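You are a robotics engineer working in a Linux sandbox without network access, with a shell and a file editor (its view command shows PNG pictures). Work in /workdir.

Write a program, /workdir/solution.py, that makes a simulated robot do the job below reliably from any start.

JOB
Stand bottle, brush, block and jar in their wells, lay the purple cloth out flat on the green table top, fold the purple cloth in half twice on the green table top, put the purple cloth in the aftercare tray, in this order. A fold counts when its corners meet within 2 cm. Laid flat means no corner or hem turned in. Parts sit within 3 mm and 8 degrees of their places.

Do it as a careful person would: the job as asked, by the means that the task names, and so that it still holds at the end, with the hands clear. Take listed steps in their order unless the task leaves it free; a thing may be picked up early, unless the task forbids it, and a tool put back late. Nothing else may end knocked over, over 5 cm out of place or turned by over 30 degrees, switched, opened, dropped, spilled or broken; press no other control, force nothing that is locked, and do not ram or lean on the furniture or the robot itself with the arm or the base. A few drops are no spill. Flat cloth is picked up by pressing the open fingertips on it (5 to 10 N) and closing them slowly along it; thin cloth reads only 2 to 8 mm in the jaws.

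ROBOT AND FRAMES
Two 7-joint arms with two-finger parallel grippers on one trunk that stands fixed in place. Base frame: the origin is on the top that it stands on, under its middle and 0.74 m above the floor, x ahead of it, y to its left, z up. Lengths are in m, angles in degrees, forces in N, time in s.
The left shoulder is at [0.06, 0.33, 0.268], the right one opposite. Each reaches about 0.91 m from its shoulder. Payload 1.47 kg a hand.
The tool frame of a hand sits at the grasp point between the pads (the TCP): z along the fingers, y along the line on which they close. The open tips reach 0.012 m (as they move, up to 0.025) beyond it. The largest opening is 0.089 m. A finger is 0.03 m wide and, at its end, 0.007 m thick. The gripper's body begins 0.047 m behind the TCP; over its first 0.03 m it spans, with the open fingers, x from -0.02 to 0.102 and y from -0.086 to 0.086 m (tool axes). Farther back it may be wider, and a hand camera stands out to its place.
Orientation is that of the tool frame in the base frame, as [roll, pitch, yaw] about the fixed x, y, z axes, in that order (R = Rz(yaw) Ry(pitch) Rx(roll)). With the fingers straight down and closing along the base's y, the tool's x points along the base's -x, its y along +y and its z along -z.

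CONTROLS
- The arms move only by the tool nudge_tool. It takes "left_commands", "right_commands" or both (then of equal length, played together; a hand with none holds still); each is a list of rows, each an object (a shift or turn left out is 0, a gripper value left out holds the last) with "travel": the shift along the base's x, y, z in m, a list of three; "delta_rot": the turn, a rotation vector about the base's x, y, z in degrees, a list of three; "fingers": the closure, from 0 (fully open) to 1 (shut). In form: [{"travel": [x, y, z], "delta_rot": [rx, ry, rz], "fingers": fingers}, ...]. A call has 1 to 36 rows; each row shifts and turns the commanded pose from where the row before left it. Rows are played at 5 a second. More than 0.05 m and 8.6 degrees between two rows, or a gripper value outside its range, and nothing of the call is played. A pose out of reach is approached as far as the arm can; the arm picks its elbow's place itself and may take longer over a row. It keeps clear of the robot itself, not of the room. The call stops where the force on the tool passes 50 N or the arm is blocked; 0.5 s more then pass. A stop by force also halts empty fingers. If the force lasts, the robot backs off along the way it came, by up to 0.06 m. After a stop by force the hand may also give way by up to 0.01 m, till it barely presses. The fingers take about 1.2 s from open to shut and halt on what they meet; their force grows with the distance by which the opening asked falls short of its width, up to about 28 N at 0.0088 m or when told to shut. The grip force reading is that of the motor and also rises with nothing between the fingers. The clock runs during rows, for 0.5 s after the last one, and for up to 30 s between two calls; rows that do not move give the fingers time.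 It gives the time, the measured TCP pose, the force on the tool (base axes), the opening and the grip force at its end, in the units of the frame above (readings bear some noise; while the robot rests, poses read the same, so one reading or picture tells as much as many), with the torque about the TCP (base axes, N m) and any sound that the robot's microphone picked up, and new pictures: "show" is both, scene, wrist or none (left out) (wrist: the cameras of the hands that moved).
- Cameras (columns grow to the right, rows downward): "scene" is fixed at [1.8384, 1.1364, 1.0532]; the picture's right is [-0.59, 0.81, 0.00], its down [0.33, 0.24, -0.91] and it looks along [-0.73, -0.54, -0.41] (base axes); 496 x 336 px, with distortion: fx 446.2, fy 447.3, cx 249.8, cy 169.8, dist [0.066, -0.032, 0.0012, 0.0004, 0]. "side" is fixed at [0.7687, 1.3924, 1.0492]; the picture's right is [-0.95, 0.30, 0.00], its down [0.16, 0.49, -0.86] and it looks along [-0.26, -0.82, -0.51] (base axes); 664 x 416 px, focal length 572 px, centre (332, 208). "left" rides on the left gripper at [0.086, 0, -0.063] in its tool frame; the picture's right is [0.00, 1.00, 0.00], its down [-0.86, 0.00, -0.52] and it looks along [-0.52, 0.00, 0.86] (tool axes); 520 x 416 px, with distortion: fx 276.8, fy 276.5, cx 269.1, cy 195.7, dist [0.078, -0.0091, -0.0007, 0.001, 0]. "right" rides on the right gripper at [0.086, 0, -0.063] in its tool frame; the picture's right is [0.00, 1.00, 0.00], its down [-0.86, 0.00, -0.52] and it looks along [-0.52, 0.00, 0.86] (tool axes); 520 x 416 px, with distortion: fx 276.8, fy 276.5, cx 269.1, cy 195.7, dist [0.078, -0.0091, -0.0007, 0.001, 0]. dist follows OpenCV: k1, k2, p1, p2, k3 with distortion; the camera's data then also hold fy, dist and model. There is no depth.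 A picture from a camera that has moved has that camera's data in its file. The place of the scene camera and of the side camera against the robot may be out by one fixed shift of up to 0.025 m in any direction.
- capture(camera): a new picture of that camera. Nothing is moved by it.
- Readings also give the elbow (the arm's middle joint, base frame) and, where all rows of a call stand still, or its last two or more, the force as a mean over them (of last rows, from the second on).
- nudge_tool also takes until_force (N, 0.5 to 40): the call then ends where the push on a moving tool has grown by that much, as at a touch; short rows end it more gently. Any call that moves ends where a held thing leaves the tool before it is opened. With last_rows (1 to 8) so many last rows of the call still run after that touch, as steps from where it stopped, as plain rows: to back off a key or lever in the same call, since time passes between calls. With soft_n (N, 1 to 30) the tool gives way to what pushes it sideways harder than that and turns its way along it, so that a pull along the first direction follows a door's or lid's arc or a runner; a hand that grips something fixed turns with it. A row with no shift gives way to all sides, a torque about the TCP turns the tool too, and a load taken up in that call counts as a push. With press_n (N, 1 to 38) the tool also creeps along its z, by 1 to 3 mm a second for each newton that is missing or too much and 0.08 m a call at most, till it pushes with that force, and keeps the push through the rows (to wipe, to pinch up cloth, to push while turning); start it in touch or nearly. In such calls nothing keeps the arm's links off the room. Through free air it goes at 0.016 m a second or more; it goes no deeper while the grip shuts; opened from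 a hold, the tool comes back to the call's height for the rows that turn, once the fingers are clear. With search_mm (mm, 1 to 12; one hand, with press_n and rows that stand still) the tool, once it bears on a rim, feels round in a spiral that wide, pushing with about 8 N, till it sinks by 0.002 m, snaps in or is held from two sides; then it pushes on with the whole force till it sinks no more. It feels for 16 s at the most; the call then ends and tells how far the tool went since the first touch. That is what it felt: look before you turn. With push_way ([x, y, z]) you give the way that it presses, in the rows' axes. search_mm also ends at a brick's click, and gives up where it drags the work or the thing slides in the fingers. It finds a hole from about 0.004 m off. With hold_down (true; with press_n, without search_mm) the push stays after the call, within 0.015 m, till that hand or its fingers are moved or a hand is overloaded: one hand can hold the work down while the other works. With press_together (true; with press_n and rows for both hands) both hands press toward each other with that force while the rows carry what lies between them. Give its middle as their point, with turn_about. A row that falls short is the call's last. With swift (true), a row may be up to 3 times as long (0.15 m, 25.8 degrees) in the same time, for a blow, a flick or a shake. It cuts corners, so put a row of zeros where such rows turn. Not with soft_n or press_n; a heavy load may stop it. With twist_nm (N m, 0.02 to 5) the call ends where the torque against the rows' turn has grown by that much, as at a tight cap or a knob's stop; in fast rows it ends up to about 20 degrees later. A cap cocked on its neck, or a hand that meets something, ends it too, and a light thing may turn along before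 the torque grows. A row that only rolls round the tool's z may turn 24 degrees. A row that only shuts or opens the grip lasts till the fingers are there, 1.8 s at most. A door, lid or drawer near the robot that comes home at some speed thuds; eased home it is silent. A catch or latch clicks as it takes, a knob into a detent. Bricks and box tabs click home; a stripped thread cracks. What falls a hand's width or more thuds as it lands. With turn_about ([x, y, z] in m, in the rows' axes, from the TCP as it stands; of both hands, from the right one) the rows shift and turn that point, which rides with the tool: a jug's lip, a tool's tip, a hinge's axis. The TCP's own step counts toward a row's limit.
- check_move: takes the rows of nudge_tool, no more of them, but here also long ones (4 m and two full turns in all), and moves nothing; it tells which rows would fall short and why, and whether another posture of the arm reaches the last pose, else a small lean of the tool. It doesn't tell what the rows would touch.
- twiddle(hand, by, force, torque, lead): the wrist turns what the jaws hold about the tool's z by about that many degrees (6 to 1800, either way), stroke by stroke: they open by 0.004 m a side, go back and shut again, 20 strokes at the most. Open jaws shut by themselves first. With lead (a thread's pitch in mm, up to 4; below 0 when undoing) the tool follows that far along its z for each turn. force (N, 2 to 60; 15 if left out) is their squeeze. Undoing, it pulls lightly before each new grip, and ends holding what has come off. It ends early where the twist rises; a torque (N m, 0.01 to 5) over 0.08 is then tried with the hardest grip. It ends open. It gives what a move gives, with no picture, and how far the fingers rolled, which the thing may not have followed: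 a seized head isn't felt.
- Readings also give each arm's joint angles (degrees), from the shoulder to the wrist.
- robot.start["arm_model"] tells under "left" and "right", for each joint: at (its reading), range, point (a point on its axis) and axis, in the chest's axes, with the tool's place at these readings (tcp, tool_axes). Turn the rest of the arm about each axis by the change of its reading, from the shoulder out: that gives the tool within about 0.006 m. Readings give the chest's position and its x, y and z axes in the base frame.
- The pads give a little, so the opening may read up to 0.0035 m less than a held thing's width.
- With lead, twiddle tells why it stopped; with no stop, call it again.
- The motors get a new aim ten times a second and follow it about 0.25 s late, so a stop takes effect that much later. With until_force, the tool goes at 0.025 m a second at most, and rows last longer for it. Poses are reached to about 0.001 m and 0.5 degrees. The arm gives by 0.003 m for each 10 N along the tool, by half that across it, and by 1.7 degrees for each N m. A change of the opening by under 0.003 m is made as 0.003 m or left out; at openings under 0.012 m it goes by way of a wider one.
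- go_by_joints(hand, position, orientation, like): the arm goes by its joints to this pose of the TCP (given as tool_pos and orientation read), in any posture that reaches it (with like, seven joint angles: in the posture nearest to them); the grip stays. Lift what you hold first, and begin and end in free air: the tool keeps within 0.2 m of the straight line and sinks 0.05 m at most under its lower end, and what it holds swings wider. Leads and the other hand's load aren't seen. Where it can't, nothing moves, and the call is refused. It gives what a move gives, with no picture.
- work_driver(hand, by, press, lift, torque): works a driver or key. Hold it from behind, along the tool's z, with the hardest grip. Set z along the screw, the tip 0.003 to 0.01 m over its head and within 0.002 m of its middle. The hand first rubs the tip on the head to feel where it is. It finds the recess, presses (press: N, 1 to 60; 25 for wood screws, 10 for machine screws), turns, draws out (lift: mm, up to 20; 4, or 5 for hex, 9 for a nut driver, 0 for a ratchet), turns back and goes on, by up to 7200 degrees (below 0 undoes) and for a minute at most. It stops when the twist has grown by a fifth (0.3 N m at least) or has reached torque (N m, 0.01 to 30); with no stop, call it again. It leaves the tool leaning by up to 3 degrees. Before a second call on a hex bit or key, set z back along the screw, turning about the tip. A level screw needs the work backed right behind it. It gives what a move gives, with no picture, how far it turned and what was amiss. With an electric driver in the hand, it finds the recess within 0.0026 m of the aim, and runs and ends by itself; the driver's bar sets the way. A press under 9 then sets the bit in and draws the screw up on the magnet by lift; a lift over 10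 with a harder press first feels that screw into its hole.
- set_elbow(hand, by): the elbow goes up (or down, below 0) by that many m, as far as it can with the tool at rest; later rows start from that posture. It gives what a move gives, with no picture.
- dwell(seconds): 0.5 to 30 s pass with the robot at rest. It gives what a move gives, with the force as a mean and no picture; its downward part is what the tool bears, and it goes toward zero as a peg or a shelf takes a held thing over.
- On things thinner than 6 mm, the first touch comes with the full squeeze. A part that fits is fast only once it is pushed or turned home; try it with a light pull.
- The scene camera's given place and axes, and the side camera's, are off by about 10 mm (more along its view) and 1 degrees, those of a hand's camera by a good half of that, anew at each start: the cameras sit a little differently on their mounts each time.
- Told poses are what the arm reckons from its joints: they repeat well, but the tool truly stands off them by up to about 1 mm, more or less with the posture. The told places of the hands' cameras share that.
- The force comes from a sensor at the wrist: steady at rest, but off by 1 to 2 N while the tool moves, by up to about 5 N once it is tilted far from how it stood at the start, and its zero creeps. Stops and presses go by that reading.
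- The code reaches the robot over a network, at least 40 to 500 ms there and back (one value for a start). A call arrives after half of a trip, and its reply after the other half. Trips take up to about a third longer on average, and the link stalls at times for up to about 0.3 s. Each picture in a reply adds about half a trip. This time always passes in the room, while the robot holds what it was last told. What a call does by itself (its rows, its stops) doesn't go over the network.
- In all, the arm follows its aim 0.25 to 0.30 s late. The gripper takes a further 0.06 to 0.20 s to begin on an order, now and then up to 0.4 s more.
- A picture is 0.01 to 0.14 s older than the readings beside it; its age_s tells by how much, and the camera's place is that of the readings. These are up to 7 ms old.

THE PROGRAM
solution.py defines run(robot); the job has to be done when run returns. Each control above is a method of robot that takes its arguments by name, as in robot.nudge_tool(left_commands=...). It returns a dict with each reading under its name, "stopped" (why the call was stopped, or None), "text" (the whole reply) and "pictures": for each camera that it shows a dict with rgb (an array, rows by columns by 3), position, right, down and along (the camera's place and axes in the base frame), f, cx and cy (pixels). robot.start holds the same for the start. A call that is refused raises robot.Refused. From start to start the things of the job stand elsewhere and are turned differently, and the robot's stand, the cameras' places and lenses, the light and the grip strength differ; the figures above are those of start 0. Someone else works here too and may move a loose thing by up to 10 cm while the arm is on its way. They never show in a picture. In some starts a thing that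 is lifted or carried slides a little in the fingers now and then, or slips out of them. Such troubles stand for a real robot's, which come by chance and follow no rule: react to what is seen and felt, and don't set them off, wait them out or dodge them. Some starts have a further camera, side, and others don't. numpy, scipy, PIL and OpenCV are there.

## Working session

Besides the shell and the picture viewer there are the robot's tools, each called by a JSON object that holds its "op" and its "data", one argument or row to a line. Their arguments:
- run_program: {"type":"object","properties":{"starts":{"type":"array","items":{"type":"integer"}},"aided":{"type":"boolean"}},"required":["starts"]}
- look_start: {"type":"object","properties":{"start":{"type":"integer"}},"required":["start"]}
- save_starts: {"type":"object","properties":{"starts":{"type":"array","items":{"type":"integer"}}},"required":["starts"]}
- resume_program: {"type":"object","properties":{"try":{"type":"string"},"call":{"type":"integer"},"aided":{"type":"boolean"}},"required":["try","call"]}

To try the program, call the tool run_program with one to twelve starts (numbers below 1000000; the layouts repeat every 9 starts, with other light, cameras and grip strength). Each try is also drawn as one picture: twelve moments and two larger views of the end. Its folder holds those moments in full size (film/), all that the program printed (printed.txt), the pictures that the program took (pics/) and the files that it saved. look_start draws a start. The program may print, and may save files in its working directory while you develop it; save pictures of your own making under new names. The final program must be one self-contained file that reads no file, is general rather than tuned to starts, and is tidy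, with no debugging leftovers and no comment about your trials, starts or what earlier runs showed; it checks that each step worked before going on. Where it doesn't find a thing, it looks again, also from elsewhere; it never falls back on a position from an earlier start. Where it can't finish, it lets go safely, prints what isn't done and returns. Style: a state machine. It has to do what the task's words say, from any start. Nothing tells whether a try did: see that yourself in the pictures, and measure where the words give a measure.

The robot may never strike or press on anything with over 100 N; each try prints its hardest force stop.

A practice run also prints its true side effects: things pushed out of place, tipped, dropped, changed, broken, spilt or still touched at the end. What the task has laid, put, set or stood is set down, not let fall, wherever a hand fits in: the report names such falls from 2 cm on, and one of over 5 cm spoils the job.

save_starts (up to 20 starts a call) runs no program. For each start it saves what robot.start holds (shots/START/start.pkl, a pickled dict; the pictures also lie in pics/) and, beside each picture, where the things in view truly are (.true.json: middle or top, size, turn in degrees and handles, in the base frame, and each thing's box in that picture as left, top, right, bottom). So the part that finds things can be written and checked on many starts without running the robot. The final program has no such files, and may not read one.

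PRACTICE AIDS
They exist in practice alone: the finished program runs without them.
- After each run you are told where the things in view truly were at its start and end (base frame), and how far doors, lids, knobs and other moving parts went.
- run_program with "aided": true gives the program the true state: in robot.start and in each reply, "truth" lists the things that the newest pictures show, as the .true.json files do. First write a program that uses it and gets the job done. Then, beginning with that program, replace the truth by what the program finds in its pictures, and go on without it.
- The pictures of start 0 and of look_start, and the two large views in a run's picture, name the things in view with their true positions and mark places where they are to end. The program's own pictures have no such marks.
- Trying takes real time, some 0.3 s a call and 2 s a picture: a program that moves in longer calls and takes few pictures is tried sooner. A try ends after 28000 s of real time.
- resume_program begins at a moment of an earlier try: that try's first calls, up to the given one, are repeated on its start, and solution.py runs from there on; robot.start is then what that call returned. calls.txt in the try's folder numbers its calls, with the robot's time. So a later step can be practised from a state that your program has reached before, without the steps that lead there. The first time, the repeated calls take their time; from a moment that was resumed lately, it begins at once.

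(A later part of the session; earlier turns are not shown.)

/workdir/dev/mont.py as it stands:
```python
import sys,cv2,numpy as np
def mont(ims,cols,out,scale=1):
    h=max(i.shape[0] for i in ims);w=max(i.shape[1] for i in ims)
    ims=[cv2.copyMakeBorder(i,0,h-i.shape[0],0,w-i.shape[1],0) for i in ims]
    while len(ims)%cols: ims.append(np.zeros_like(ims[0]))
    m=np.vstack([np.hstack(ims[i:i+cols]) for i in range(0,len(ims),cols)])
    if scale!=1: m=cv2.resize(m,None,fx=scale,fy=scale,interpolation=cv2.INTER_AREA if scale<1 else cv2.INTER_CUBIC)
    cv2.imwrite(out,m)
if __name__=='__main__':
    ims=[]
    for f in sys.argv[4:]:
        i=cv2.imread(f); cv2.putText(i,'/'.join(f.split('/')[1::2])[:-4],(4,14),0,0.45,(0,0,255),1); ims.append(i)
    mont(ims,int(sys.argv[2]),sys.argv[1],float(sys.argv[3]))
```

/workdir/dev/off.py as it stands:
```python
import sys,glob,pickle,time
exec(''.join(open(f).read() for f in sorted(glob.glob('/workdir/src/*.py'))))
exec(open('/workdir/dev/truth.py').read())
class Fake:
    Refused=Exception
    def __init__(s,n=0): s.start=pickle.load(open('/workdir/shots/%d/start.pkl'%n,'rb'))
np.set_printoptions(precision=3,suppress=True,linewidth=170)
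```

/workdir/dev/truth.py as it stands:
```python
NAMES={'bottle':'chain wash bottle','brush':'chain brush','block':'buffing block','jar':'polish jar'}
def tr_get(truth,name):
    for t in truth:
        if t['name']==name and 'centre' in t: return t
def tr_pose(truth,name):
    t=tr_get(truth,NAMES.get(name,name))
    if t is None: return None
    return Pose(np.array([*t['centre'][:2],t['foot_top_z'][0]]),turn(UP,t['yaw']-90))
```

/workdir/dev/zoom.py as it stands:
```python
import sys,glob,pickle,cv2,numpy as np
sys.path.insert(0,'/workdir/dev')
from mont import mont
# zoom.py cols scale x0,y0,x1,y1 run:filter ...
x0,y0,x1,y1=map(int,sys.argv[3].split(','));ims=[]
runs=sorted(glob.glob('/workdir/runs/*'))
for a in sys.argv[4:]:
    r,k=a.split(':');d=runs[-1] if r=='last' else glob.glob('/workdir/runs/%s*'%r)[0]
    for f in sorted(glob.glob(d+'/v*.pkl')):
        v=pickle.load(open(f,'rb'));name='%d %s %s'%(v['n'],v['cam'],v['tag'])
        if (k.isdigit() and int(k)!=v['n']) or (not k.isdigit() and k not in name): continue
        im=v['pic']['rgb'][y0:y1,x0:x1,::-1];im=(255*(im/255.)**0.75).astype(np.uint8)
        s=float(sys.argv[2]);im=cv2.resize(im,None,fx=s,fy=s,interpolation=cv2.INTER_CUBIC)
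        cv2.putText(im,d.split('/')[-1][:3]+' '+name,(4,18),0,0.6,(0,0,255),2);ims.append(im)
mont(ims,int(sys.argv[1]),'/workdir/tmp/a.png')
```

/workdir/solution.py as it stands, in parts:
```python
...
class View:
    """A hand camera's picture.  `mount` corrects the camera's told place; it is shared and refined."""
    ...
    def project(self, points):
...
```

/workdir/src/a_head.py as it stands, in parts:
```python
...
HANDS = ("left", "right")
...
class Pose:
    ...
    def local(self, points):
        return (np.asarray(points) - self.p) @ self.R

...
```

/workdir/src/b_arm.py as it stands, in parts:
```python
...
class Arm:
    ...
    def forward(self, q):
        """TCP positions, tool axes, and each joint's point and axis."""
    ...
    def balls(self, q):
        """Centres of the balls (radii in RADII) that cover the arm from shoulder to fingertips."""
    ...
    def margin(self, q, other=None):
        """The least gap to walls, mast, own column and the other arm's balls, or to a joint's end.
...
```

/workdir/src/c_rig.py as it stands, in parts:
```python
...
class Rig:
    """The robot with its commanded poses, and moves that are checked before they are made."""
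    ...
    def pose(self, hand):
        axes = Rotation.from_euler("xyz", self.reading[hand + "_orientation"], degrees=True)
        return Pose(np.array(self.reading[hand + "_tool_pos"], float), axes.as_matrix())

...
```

```bash
cd /workdir && ls runs | tail -9 && cat runs/049*/log.txt | cut -c1-150; python3 dev/zoom.py 3 1 0,0,520,416 049:survey
```

```text
049_start1
049_start2
049_start3
049_start4
049_start5
049_start6
049_start7
049_start8
049_start9
  #1 capture left survey
  #2 capture right survey
  #3 3s nudge  l p[0.3695, 0.17, 0.3214] F[0.5, 0.0, -1.2] w0.0889 q[16, -1, 4, 102, 11, 108, -160]  
  #4 capture left survey
  #5 10s go_by  l p[0.3599, 0.2478, 0.2501] F[-0.3, 0.1, 0.2] w0.0889 q[-94, -55, 66, 122, -132, -88, 137]  
  #6 17s go_by  l p[0.3298, 0.2059, 0.2411] F[-1.0, 1.4, 0.0] w0.0889 q[0, 7, 42, 115, 160, -75, -40]  
  #7 18s nudge  l p[0.3299, 0.2058, 0.241] F[-0.5, 1.4, 0.1] w0.0889 q[0, 7, 42, 115, 160, -75, -40]  
  #8 capture left survey
  #9 21s go_by  l p[0.4271, 0.1996, 0.2299] F[-0.4, 0.2, -0.1] w0.0889 q[-41, 28, 82, 107, 146, -69, -128]  
  #10 22s nudge  l p[0.4271, 0.2006, 0.2293] F[-0.1, 0.1, 0.2] w0.0889 q[-41, 28, 82, 107, 146, -69, -128]  
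  #11 capture left survey
  #12 25s go_by  r p[0.37, -0.2002, 0.3216] F[0.2, 0.5, 0.1] w0.0889 q[-104, -77, 57, 96, 45, 145, 132]  
  #13 26s nudge  r p[0.37, -0.2, 0.3215] F[-0.4, 0.1, -0.3] w0.0889 q[-104, -76, 57, 95, 45, 146, 132]  
  #14 capture right survey
  #15 34s go_by  r p[0.3596, -0.2472, 0.25] F[0.3, 0.3, 0.3] w0.0889 q[-94, -54, 66, 122, -132, -88, 138]  
  #16 38s go_by  r p[0.3197, -0.2243, 0.2369] F[-0.3, 0.5, 0.3] w0.0889 q[-3, -34, 35, 142, -4, 78, 117]  
  #17 39s nudge  r p[0.32, -0.2245, 0.2369] F[0.1, 0.9, -0.1] w0.0889 q[-3, -33, 35, 142, -4, 78, 117]  
  #18 capture right survey
  #19 43s nudge  r p[0.428, -0.2806, 0.2436] F[0.2, 0.2, -0.1] w0.0889 q[10, -16, -2, 129, 0, 71, 8]  
  #20 capture right survey
  #21 46s nudge  r p[0.3216, -0.2049, 0.2022] F[0.3, 0.6, -0.4] w0.0889 q[27, -28, 3, 147, -5, 69, -38]  
  #22 capture right survey
  #1 capture left survey
  #2 capture right survey
  #3 3s nudge  l p[0.3702, 0.1708, 0.3221] F[-0.7, -1.0, -0.5] w0.0888 q[-4, -1, 24, 102, 11, 108, -160]  
  #4 capture left survey
  #5 10s go_by  l p[0.3604, 0.2475, 0.2497] F[0.1, -0.6, -0.2] w0.0888 q[-94, -54, 67, 122, -132, -88, 138]  
  #6 17s go_by  l p[0.3298, 0.2057, 0.2417] F[-0.3, -0.3, -0.2] w0.0888 q[0, 6, 42, 115, 160, -75, -41]  
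  #7 18s nudge  l p[0.33, 0.2055, 0.2407] F[-0.3, -0.5, -0.2] w0.0888 q[0, 6, 42, 115, 160, -75, -41]  
  #8 capture left survey
  #9 22s go_by  l p[0.4268, 0.2, 0.2301] F[-0.1, -0.1, 0.2] w0.0888 q[-41, 28, 82, 107, 147, -68, -128]  
  #10 23s nudge  l p[0.4272, 0.2001, 0.229] F[-0.4, 0.3, 0.1] w0.0888 q[-40, 28, 82, 107, 147, -68, -128]  
  #11 capture left survey
  #12 25s go_by  r p[0.3704, -0.1993, 0.3214] F[-0.8, 0.6, 0.4] w0.0888 q[-104, -77, 57, 95, 45, 146, 132]  
  #13 26s nudge  r p[0.3692, -0.2002, 0.3219] F[-0.4, 0.5, 0.3] w0.0888 q[-104, -77, 56, 96, 45, 145, 132]  
  #14 capture right survey
  #15 34s go_by  r p[0.3603, -0.2473, 0.2498] F[-0.1, 0.1, 0.1] w0.0888 q[-94, -54, 67, 122, -132, -88, 137]  
  #16 38s go_by  r p[0.3198, -0.2239, 0.2363] F[-0.4, 0.1, -0.8] w0.0888 q[-4, -34, 36, 142, -3, 78, 116]  
  #17 39s nudge  r p[0.3209, -0.225, 0.2364] F[-0.4, 0.2, -0.6] w0.0888 q[-4, -33, 36, 141, -4, 78, 117]  
  #18 capture right survey
  #19 44s nudge  r p[0.4281, -0.2808, 0.2441] F[-0.2, 0.0, 0.0] w0.0888 q[9, -16, -2, 129, 0, 71, 8]  
  #20 capture right survey
  #21 47s nudge  r p[0.3219, -0.2058, 0.2022] F[-0.1, 0.2, -0.1] w0.0888 q[26, -28, 4, 147, -5, 69, -39]  
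  #22 capture right survey
  #1 capture left survey
  #2 capture right survey
  #3 2s nudge  l p[0.37, 0.1706, 0.3218] F[0.2, 0.2, -0.1] w0.0889 q[11, -1, 8, 102, 10, 108, -160]  
  #4 capture left survey
  #5 10s go_by  l p[0.3603, 0.2475, 0.2503] F[-0.1, 0.3, -0.1] w0.0889 q[-94, -54, 67, 122, -132, -88, 137]  
  #6 17s go_by  l p[0.3299, 0.2062, 0.2417] F[-0.1, 0.2, -0.1] w0.0889 q[0, 6, 42, 115, 160, -75, -41]  
  #7 18s nudge  l p[0.33, 0.2051, 0.2404] F[-0.1, 0.1, -0.2] w0.0889 q[-7, 8, 49, 115, 159, -76, -39]  
  #8 capture left survey
  #9 22s nudge  l p[0.4277, 0.1996, 0.229] F[-0.2, -0.1, -0.1] w0.0889 q[-25, 15, 55, 104, 164, -63, -144]  
  #10 capture left survey
  #11 24s nudge  r p[0.3704, -0.1996, 0.3225] F[0.5, 0.8, -0.3] w0.0889 q[43, -3, -26, 104, 8, 108, -162]  
  #12 capture right survey
  #13 28s go_by  r p[0.5439, -0.1346, 0.356] F[-0.8, -1.9, -0.5] w0.0889 q[71, -27, -43, 134, -71, 29, -63] STOP stopped (right hand): the arm was blo
  #1 capture left survey
  #2 capture right survey
  #3 2s nudge  l p[0.3698, 0.1702, 0.3217] F[0.0, 0.1, 0.1] w0.0888 q[19, -1, 1, 102, 10, 108, -160]  
  #4 capture left survey
  #5 9s go_by  l p[0.3597, 0.2474, 0.2503] F[0.2, 0.2, 0.4] w0.0888 q[86, 54, -113, 122, -132, -88, -43]  
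  #6 16s go_by  l p[0.3299, 0.2052, 0.2408] F[0.5, 0.0, 0.0] w0.0888 q[-4, 7, 46, 115, 160, -76, -40]  
  #7 17s nudge  l p[0.3302, 0.2068, 0.2423] F[0.0, 0.2, 0.0] w0.0888 q[-4, 6, 46, 115, 160, -75, -40]  
  #8 capture left survey
  #9 19s go_by  l p[0.4277, 0.2004, 0.2303] F[-0.3, 0.2, -0.1] w0.0888 q[-40, 28, 82, 106, 146, -69, -128]  
  #10 20s nudge  l p[0.4268, 0.1995, 0.2294] F[0.3, 0.0, -0.1] w0.0888 q[-40, 28, 82, 106, 146, -69, -128]  
  #11 capture left survey
  #12 25s go_by  r p[0.3598, -0.2473, 0.25] F[0.1, 0.2, -0.1] w0.0888 q[-64, 36, 108, 119, 145, -77, -33]  
  #13 31s go_by  r p[0.3701, -0.1998, 0.3219] F[0.2, -0.4, 0.6] w0.0888 q[-104, -77, 57, 96, 45, 146, 133]  
  #14 32s nudge  r p[0.3702, -0.1999, 0.3219] F[0.2, -0.3, 0.6] w0.0888 q[-104, -76, 57, 96, 45, 146, 133]  
  #15 capture right survey
  #16 38s go_by  r p[0.3599, -0.2471, 0.2502] F[-0.2, -0.2, 0.0] w0.0888 q[-94, -54, 66, 122, -132, -88, 137]  
  #17 42s go_by  r p[0.3194, -0.2239, 0.2363] F[-0.1, -0.1, -0.1] w0.0888 q[-4, -33, 36, 142, -4, 78, 117]  
  #18 43s nudge  r p[0.3203, -0.2248, 0.2364] F[0.0, 0.0, -0.1] w0.0888 q[-3, -34, 36, 142, -4, 78, 117]  
  #19 capture right survey
  #20 47s nudge  r p[0.4284, -0.2807, 0.2446] F[-0.1, 0.0, -0.1] w0.0888 q[10, -15, -2, 129, 0, 71, 7]  
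  #21 capture right survey
  #22 50s nudge  r p[0.3222, -0.2051, 0.2028] F[-0.2, -0.1, 0.2] w0.0888 q[27, -28, 3, 146, -5, 70, -38]  
  #23 capture right survey
  #1 capture left survey
  #2 capture right survey
  #3 2s nudge  l p[0.3702, 0.1697, 0.3223] F[0.0, 0.0, -0.1] w0.0888 q[22, -1, -3, 102, 10, 108, -160]  
  #4 capture left survey
  #5 9s go_by  l p[0.3602, 0.2479, 0.2499] F[0.1, 0.1, -0.1] w0.0888 q[86, 54, -114, 122, -132, -88, -43]  
  #6 15s go_by  l p[0.3299, 0.2063, 0.2415] F[0.3, 0.1, -0.1] w0.0888 q[-4, 7, 46, 115, 160, -75, -40]  
  #7 16s nudge  l p[0.3306, 0.2052, 0.2415] F[0.1, 0.2, -0.1] w0.0888 q[-4, 7, 46, 115, 160, -76, -39]  
  #8 capture left survey
  #9 19s go_by  l p[0.4272, 0.1999, 0.2303] F[0.2, -0.2, -0.1] w0.0888 q[-41, 28, 82, 107, 147, -68, -128]  
  #10 20s nudge  l p[0.4271, 0.2, 0.2288] F[0.1, -0.3, 0.2] w0.0888 q[-40, 28, 82, 106, 146, -69, -128]  
  #11 capture left survey
  #12 25s go_by  r p[0.3602, -0.2478, 0.25] F[0.3, 0.1, 0.0] w0.0888 q[-94, -54, 67, 122, -132, -88, 138]  
  #13 31s go_by  r p[0.3704, -0.1999, 0.3219] F[0.3, 0.3, -0.3] w0.0888 q[-104, -77, 57, 96, 45, 145, 132]  
  #14 32s nudge  r p[0.3705, -0.2, 0.3217] F[0.3, 0.2, -0.5] w0.0888 q[-104, -77, 57, 96, 45, 145, 132]  
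  #15 capture right survey
  #16 38s go_by  r p[0.3595, -0.2474, 0.2499] F[-0.1, -0.1, 0.2] w0.0888 q[-94, -54, 66, 122, -132, -88, 137]  
  #17 42s go_by  r p[0.3194, -0.2241, 0.2365] F[-1.1, 0.1, -1.3] w0.0888 q[-3, -33, 35, 142, -4, 78, 117]  
  #18 43s nudge  r p[0.3203, -0.2247, 0.2364] F[-1.1, 0.0, -1.4] w0.0888 q[-3, -33, 35, 142, -4, 78, 117]  
  #19 capture right survey
  #20 47s nudge  r p[0.4282, -0.2806, 0.2444] F[-0.1, -0.1, -0.1] w0.0888 q[10, -16, -2, 130, 0, 71, 8]  
  #21 capture right survey
  #22 50s nudge  r p[0.3219, -0.205, 0.2024] F[-0.3, 0.2, -0.5] w0.0888 q[27, -28, 3, 146, -5, 69, -38]  
  #23 capture right survey
  #1 capture left survey
  #2 capture right survey
  #3 3s nudge  l p[0.3706, 0.1702, 0.3218] F[-0.1, -0.3, 0.2] w0.0888 q[13, -1, 6, 102, 10, 108, -160]  
  #4 capture left survey
  #5 11s go_by  l p[0.3599, 0.2474, 0.25] F[-0.1, -0.1, 0.0] w0.0888 q[-94, -54, 66, 122, -132, -88, 137]  
  #6 18s go_by  l p[0.3298, 0.2055, 0.2414] F[0.2, -0.3, 0.5] w0.0888 q[-1, 7, 42, 115, 160, -75, -40]  
  #7 19s nudge  l p[0.3307, 0.206, 0.2413] F[0.4, -0.5, 0.4] w0.0888 q[-1, 7, 42, 114, 160, -75, -40]  
  #8 capture left survey
  #9 22s go_by  l p[0.4271, 0.2001, 0.2296] F[0.3, 0.0, 0.3] w0.0888 q[-41, 29, 83, 107, 146, -69, -127]  
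  #10 23s nudge  l p[0.4269, 0.2, 0.2296] F[-0.3, 0.0, 0.3] w0.0888 q[-41, 28, 83, 107, 146, -69, -127]  
  #11 capture left survey
  #12 26s nudge  r p[0.3699, -0.2, 0.3219] F[0.1, 0.0, -0.2] w0.0888 q[40, -3, -23, 104, 8, 108, -162]  
  #13 capture right survey
  #14 34s go_by  r p[0.3595, -0.2473, 0.25] F[-0.3, 0.2, 0.2] w0.0888 q[86, 54, -114, 122, -132, -88, -43]  
  #15 41s go_by  r p[0.3198, -0.2242, 0.2367] F[0.2, 0.1, -0.2] w0.0888 q[21, 5, 20, 118, 159, -76, -40]  
  #16 42s nudge  r p[0.3197, -0.2241, 0.2367] F[0.2, 0.1, -0.1] w0.0888 q[21, 5, 20, 118, 159, -76, -40]  
  #17 capture right survey
  #18 45s go_by  r p[0.4284, -0.2802, 0.2443] F[0.0, 0.0, 0.0] w0.0888 q[-44, 28, 71, 99, 155, -78, -147]  
  #19 46s nudge  r p[0.428, -0.2798, 0.2453] F[-0.1, 0.0, 0.0] w0.0888 q[-44, 27, 71, 100, 155, -77, -147]  
  #20 capture right survey
  #21 52s go_by  r p[0.3597, -0.2474, 0.2498] F[0.1, -0.3, -0.2] w0.0888 q[97, -10, -74, 116, 170, -67, 28]  
  #22 56s go_by  r p[0.3219, -0.2046, 0.2028] F[0.1, 0.1, -0.2] w0.0888 q[-2, -32, 29, 146, 8, 70, -51]  
  #23 57s nudge  r p[0.322, -0.2044, 0.2028] F[0.1, 0.2, -0.3] w0.0888 q[-2, -32, 29, 146, 8, 70, -51]  
  #24 capture right survey
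  #1 capture left survey
  #2 capture right survey
  #3 3s nudge  l p[0.3703, 0.1698, 0.3226] F[0.0, -3.2, -1.7] w0.0887 q[0, -1, 20, 102, 11, 108, -160]  
  #4 capture left survey
  #5 10s go_by  l p[0.3597, 0.2475, 0.2497] F[0.1, 0.0, -0.1] w0.0887 q[-94, -54, 66, 122, -132, -88, 137]  
  #6 18s go_by  l p[0.3298, 0.2057, 0.2418] F[-1.3, -0.1, -0.5] w0.0887 q[-1, 6, 42, 115, 160, -75, -40]  
  #7 19s nudge  l p[0.3297, 0.2059, 0.2405] F[-1.6, 0.0, -0.6] w0.0887 q[0, 7, 42, 115, 160, -75, -40]  
  #8 capture left survey
  #9 22s go_by  l p[0.4272, 0.1997, 0.2296] F[-0.2, 0.3, 0.3] w0.0887 q[-40, 28, 82, 107, 146, -69, -128]  
  #10 23s nudge  l p[0.4273, 0.1997, 0.2298] F[-0.2, 0.2, 0.2] w0.0887 q[-40, 28, 82, 107, 146, -69, -128]  
  #11 capture left survey
  #12 26s go_by  r p[0.3702, -0.2, 0.3221] F[-0.3, 0.7, 1.3] w0.0887 q[-104, -77, 56, 96, 45, 145, 132]  
  #13 27s nudge  r p[0.3702, -0.2001, 0.3209] F[-0.6, 0.6, 1.2] w0.0887 q[-104, -76, 57, 95, 45, 146, 132]  
  #14 capture right survey
  #15 34s go_by  r p[0.3601, -0.2478, 0.2505] F[0.0, 0.5, 0.0] w0.0887 q[-94, -54, 67, 122, -132, -88, 138]  
  #16 39s go_by  r p[0.3196, -0.2248, 0.2361] F[-0.3, 0.2, -0.3] w0.0887 q[-4, -34, 36, 142, -3, 78, 116]  
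  #17 40s nudge  r p[0.3198, -0.2237, 0.2371] F[-0.3, 0.1, -0.2] w0.0887 q[-4, -34, 36, 142, -3, 78, 116]  
  #18 capture right survey
  #19 44s nudge  r p[0.4283, -0.2797, 0.2447] F[0.2, 0.2, 0.3] w0.0887 q[9, -15, -1, 129, 0, 71, 7]  
  #20 capture right survey
  #21 47s nudge  r p[0.322, -0.2049, 0.2027] F[-0.1, 0.2, 0.0] w0.0887 q[26, -28, 4, 146, -5, 69, -39]  
  #22 capture right survey
  #1 capture left survey
  #2 capture right survey
  #3 3s nudge  l p[0.3695, 0.1701, 0.322] F[0.1, 0.3, -0.2] w0.0887 q[28, -1, -9, 102, 10, 108, -160]  
  #4 capture left survey
  #5 9s go_by  l p[0.3598, 0.2475, 0.2499] F[0.0, 0.2, -0.2] w0.0887 q[86, 54, -113, 122, -132, -88, -43]  
  #6 16s go_by  l p[0.3302, 0.2057, 0.2416] F[0.2, 0.1, -0.3] w0.0887 q[-6, 7, 48, 115, 159, -75, -40]  
  #7 17s nudge  l p[0.3301, 0.206, 0.2416] F[0.2, -0.1, 0.0] w0.0887 q[-6, 7, 48, 115, 159, -76, -39]  
  #8 capture left survey
  #9 21s nudge  l p[0.4276, 0.1995, 0.2298] F[-0.1, 0.0, 0.1] w0.0887 q[-24, 14, 53, 104, 164, -63, -145]  
  #10 capture left survey
  #11 23s go_by  r p[0.3704, -0.1995, 0.3216] F[0.1, -0.2, -0.1] w0.0887 q[-104, -77, 57, 96, 45, 145, 132]  
  #12 24s nudge  r p[0.3695, -0.2003, 0.3217] F[0.0, 0.1, 0.1] w0.0887 q[-104, -76, 57, 96, 45, 146, 133]  
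  #13 capture right survey
  REFUSED go_by_joints it found no way there; nothing moved
  #15 31s go_by  r p[0.3603, -0.2479, 0.2497] F[0.1, 0.1, -0.1] w0.0887 q[-61, -7, 70, 116, -172, -67, 6]  
  #16 36s go_by  r p[0.3194, -0.2244, 0.2368] F[0.2, -0.1, 0.1] w0.0887 q[-4, -34, 36, 142, -3, 78, 116]  
  #17 37s nudge  r p[0.3202, -0.2237, 0.2369] F[0.0, 0.1, -0.1] w0.0887 q[-4, -34, 36, 141, -3, 78, 116]  
  #18 capture right survey
  #19 41s nudge  r p[0.4282, -0.2809, 0.2438] F[0.2, 0.2, -0.2] w0.0887 q[9, -16, -1, 129, 0, 71, 8]  
  #20 capture right survey
  #21 44s nudge  r p[0.3225, -0.205, 0.2024] F[0.2, 0.1, -0.2] w0.0887 q[26, -28, 4, 146, -5, 69, -38]  
  #22 capture right survey
  #1 capture left survey
  #2 capture right survey
  #3 2s nudge  l p[0.3702, 0.1708, 0.3216] F[0.2, -0.2, -0.4] w0.0888 q[17, -1, 2, 102, 10, 108, -160]  
  #4 capture left survey
  #5 10s go_by  l p[0.3599, 0.2475, 0.2499] F[0.3, -0.3, -0.4] w0.0888 q[-94, -54, 66, 122, -132, -88, 137]  
  #6 17s go_by  l p[0.3297, 0.2052, 0.2416] F[0.4, -0.2, -0.4] w0.0888 q[-5, 7, 47, 115, 160, -76, -39]  
  #7 18s nudge  l p[0.3303, 0.2067, 0.2415] F[0.4, -0.3, -0.4] w0.0888 q[-5, 7, 47, 115, 160, -75, -40]  
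  #8 capture left survey
  #9 20s go_by  l p[0.427, 0.2002, 0.2298] F[0.0, -0.2, -0.4] w0.0888 q[-41, 28, 82, 107, 146, -69, -128]  
  #10 21s nudge  l p[0.427, 0.2, 0.2298] F[0.0, -0.1, -0.2] w0.0888 q[-40, 28, 82, 107, 146, -69, -128]  
  #11 capture left survey
  #12 23s nudge  r p[0.3698, -0.1993, 0.322] F[-0.2, 0.0, 0.0] w0.0888 q[37, -3, -20, 104, 8, 108, -162]  
  #13 capture right survey
  #14 30s go_by  r p[0.3595, -0.2472, 0.2501] F[0.2, 0.5, 0.4] w0.0888 q[86, 55, -114, 122, -132, -88, -43]  
  #15 37s go_by  r p[0.3197, -0.224, 0.2366] F[0.2, -0.3, 0.3] w0.0888 q[20, 5, 21, 118, 159, -76, -40]  
  #16 38s nudge  r p[0.3199, -0.2241, 0.2367] F[0.2, -0.3, 0.0] w0.0888 q[20, 5, 21, 118, 159, -76, -40]  
  #17 capture right survey
  #18 41s go_by  r p[0.4282, -0.2799, 0.2445] F[0.2, -0.1, 0.2] w0.0888 q[-45, 29, 73, 99, 154, -78, -146]  
  #19 42s nudge  r p[0.428, -0.2799, 0.2451] F[0.0, -0.1, 0.0] w0.0888 q[-46, 29, 73, 100, 154, -78, -146]  
  #20 capture right survey
  #21 47s go_by  r p[0.3598, -0.2479, 0.2502] F[0.2, -0.3, 0.3] w0.0888 q[94, -8, -72, 116, 171, -67, 25]  
  #22 51s go_by  r p[0.3214, -0.2041, 0.2026] F[0.1, 0.0, -0.3] w0.0888 q[-1, -32, 29, 146, 8, 70, -51]  
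  #23 52s nudge  r p[0.3227, -0.205, 0.2033] F[0.3, -0.3, 0.1] w0.0888 q[-2, -32, 28, 146, 8, 70, -51]  
  #24 capture right survey
```

View /workdir/tmp/a.png

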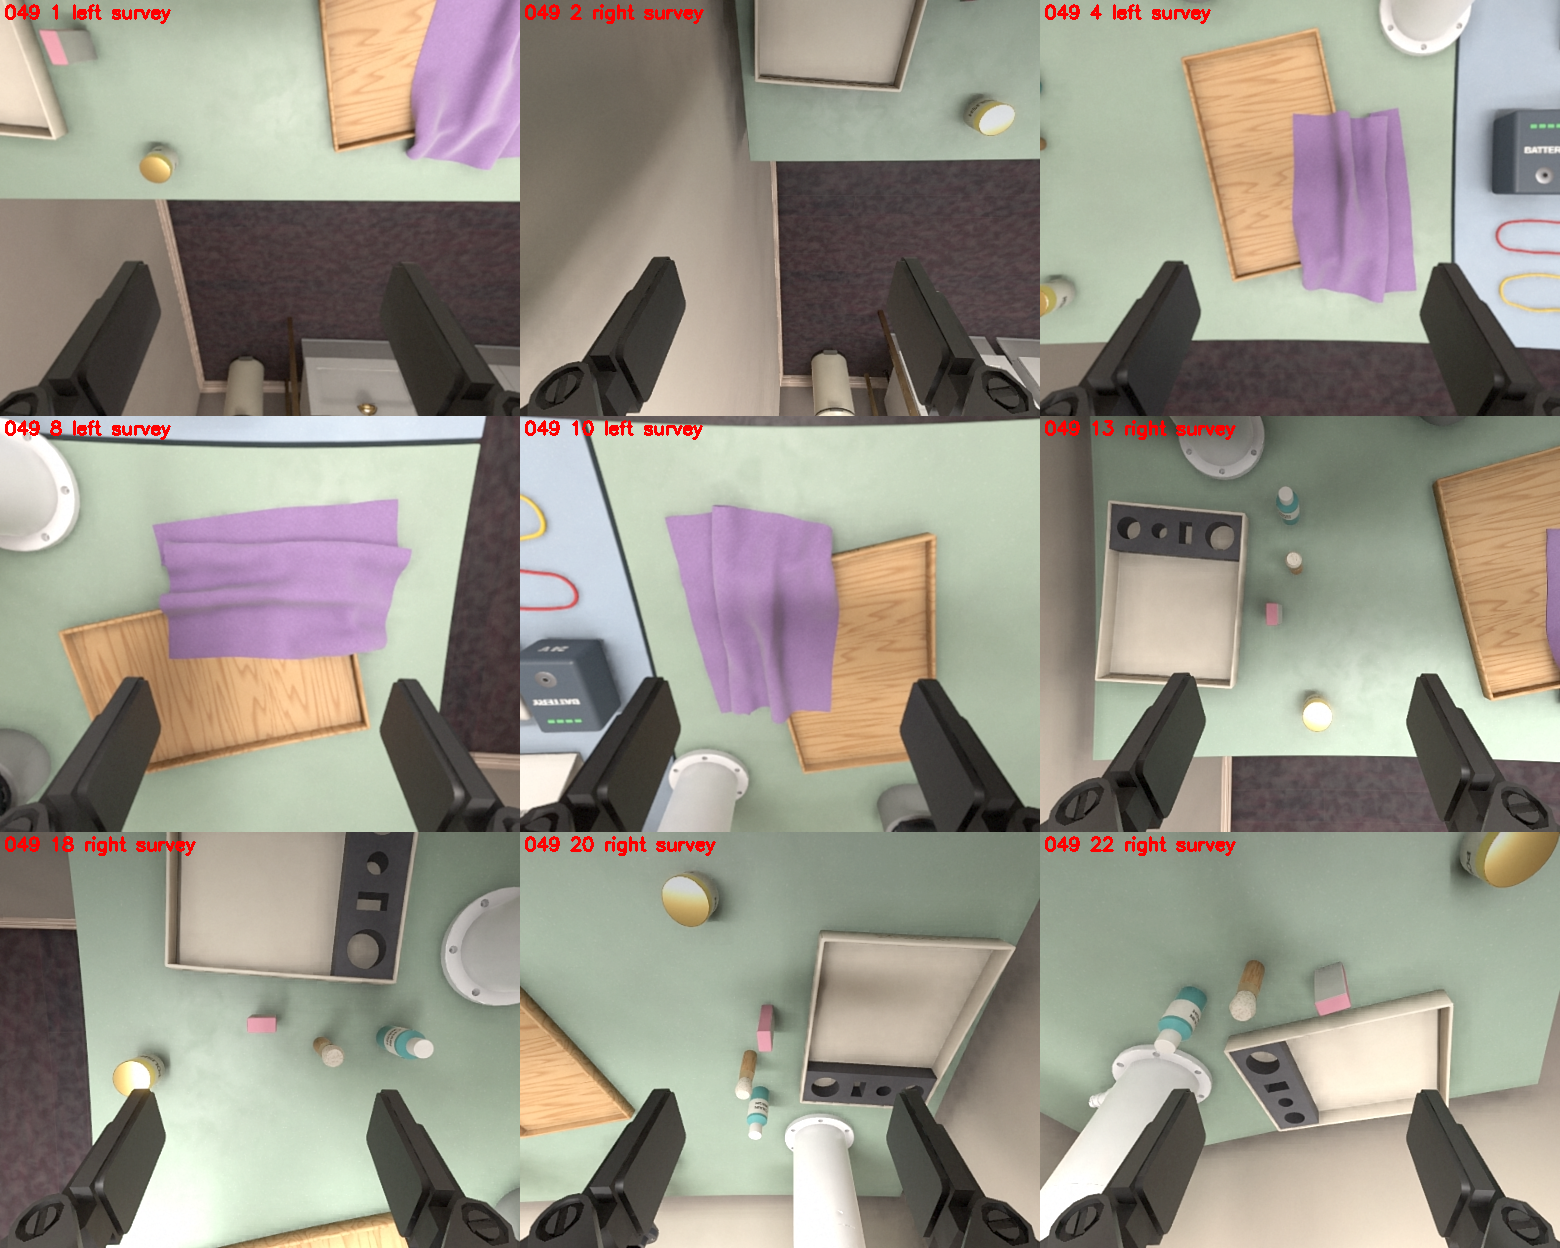

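```bash
cd /workdir && cat > tmp/r3.py <<'E'
exec(open('/workdir/dev/off.py').read())
rig=Rig(Fake(3));a=rig.arms['right'];print(a.range.T)
for q in ([71,-27,-43,134,-71,29,-63],[55,-28,-24,180,-35,11,154]):
    q=np.array([q],float);print(a.balls(q)[0,[2,3,4,5,6,7,8,9]].round(2).tolist(),a.margin(q))
l=rig.arms['left'];print(l.balls(np.array([[-25,15,55,104,164,-63,-144.]]))[0,[3,5,7,9]].round(2).tolist())
import cv2
ims=[cv2.imread(f) for f in sorted(glob.glob('/workdir/runs/049_start3/film/*'))[-2:]]
print([i.shape for i in ims])
cv2.imwrite('/workdir/tmp/a.png',cv2.resize(ims[-1],None,fx=2,fy=2,interpolation=cv2.INTER_CUBIC))
E
python3 tmp/r3.py
```

```text
[[-175. -116. -175.   -3. -175.  -95. -175.]
 [ 175.  118.  175.  181.  175.  178.  175.]]
[[0.04, -0.45, 0.54], [0.06, -0.44, 0.55], [0.15, -0.4, 0.59], [0.22, -0.34, 0.55], [0.28, -0.29, 0.52], [0.35, -0.24, 0.48], [0.37, -0.16, 0.49], [0.43, -0.15, 0.45]] [0.014]
[[0.0, -0.43, 0.54], [0.02, -0.42, 0.55], [0.1, -0.36, 0.52], [0.13, -0.32, 0.43], [0.15, -0.29, 0.36], [0.18, -0.26, 0.28], [0.21, -0.18, 0.28], [0.23, -0.17, 0.21]] [0.002]
[[0.17, 0.34, 0.54], [0.34, 0.24, 0.55], [0.47, 0.16, 0.48], [0.42, 0.2, 0.38]]
[(400, 640, 3), (400, 640, 3)]
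```

View /workdir/tmp/a.png

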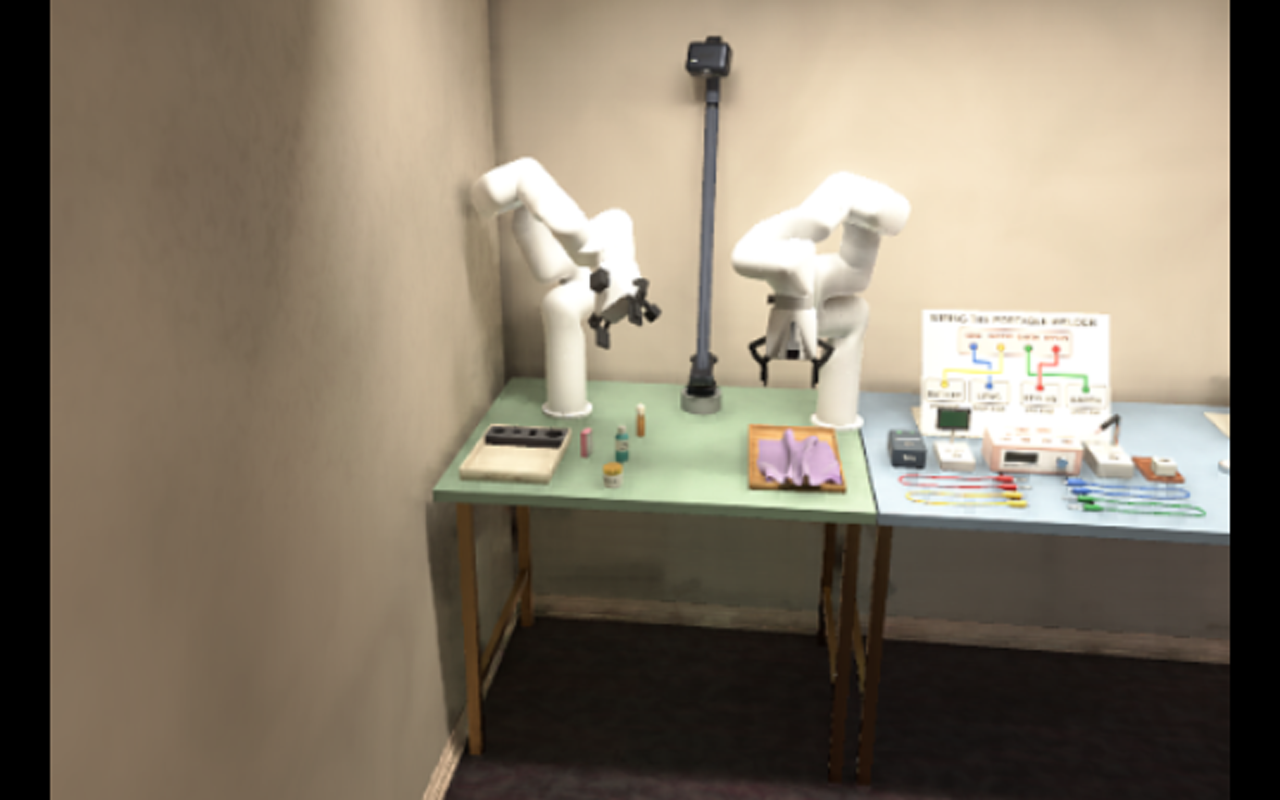

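```bash
cd /workdir && cat > tmp/r3.py <<'E'
exec(open('/workdir/dev/off.py').read())
import cv2
sys.path.insert(0,'/workdir/dev');from mont import mont
rig=Rig(Fake(3));a=rig.arms['right']
for q in ([71,-27,-43,134,-71,29,-63],[55,-28,-24,180,-35,11,154]):
    p,R,pts,ax=a.forward(np.array([q],float));print(pts[0,3],ax[0,3],ax[0,5])
ims=[]
def draw(pic,im,Q):
    v=View(pic,np.zeros(6),None,0);im=cv2.resize(im,None,fx=3,fy=3,interpolation=cv2.INTER_CUBIC);U=[]
    for h,q in Q.items():
        arm=rig.arms[h];q=np.array([q],float);c=arm.balls(q)[0];p,R,pts,ax=arm.forward(q)
        for x,r in zip(c,arm.RADII):
            u=v.project(x)*3+1;U.append(u);cv2.circle(im,tuple(u.astype(int)),int(3*r*v.focal[0]/v.pose.local(x)[2]),(255,0,0),1)
        for i,col in ((3,(0,0,255)),(5,(0,160,0))):
            cv2.arrowedLine(im,tuple((v.project(pts[0,i])*3).astype(int)),tuple((v.project(pts[0,i]+0.1*ax[0,i])*3).astype(int)),col,2)
    U=np.array(U);x0,y0=np.maximum(U.min(0)-90,0).astype(int);x1,y1=(U.max(0)+90).astype(int);ims.append(im[y0:y1,x0:x1])
s=Fake(3).start;f=cv2.imread(sorted(glob.glob('/workdir/runs/049_start3/film/*'))[-1])[:,25:615];pic=s['pictures']['scene']
draw(pic,cv2.resize(f,pic['rgb'].shape[1::-1]),{'right':[71,-27,-43,134,-71,29,-63],'left':[-25,15,55,104,164,-63,-144]})
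s=Fake(0).start;pic=s['pictures']['side'];draw(pic,pic['rgb'][...,::-1].copy(),{h:s[h+'_joint angles'] for h in HANDS})
mont(ims,2,'/workdir/tmp/a.png',0.9)
E
python3 tmp/r3.py
```

```text
[ 0.062 -0.435  0.546] [-0.494  0.813  0.31 ] [-0.623  0.298 -0.723]
[ 0.023 -0.42   0.549] [-0.542  0.818  0.191] [-0.901  0.425 -0.089]
```

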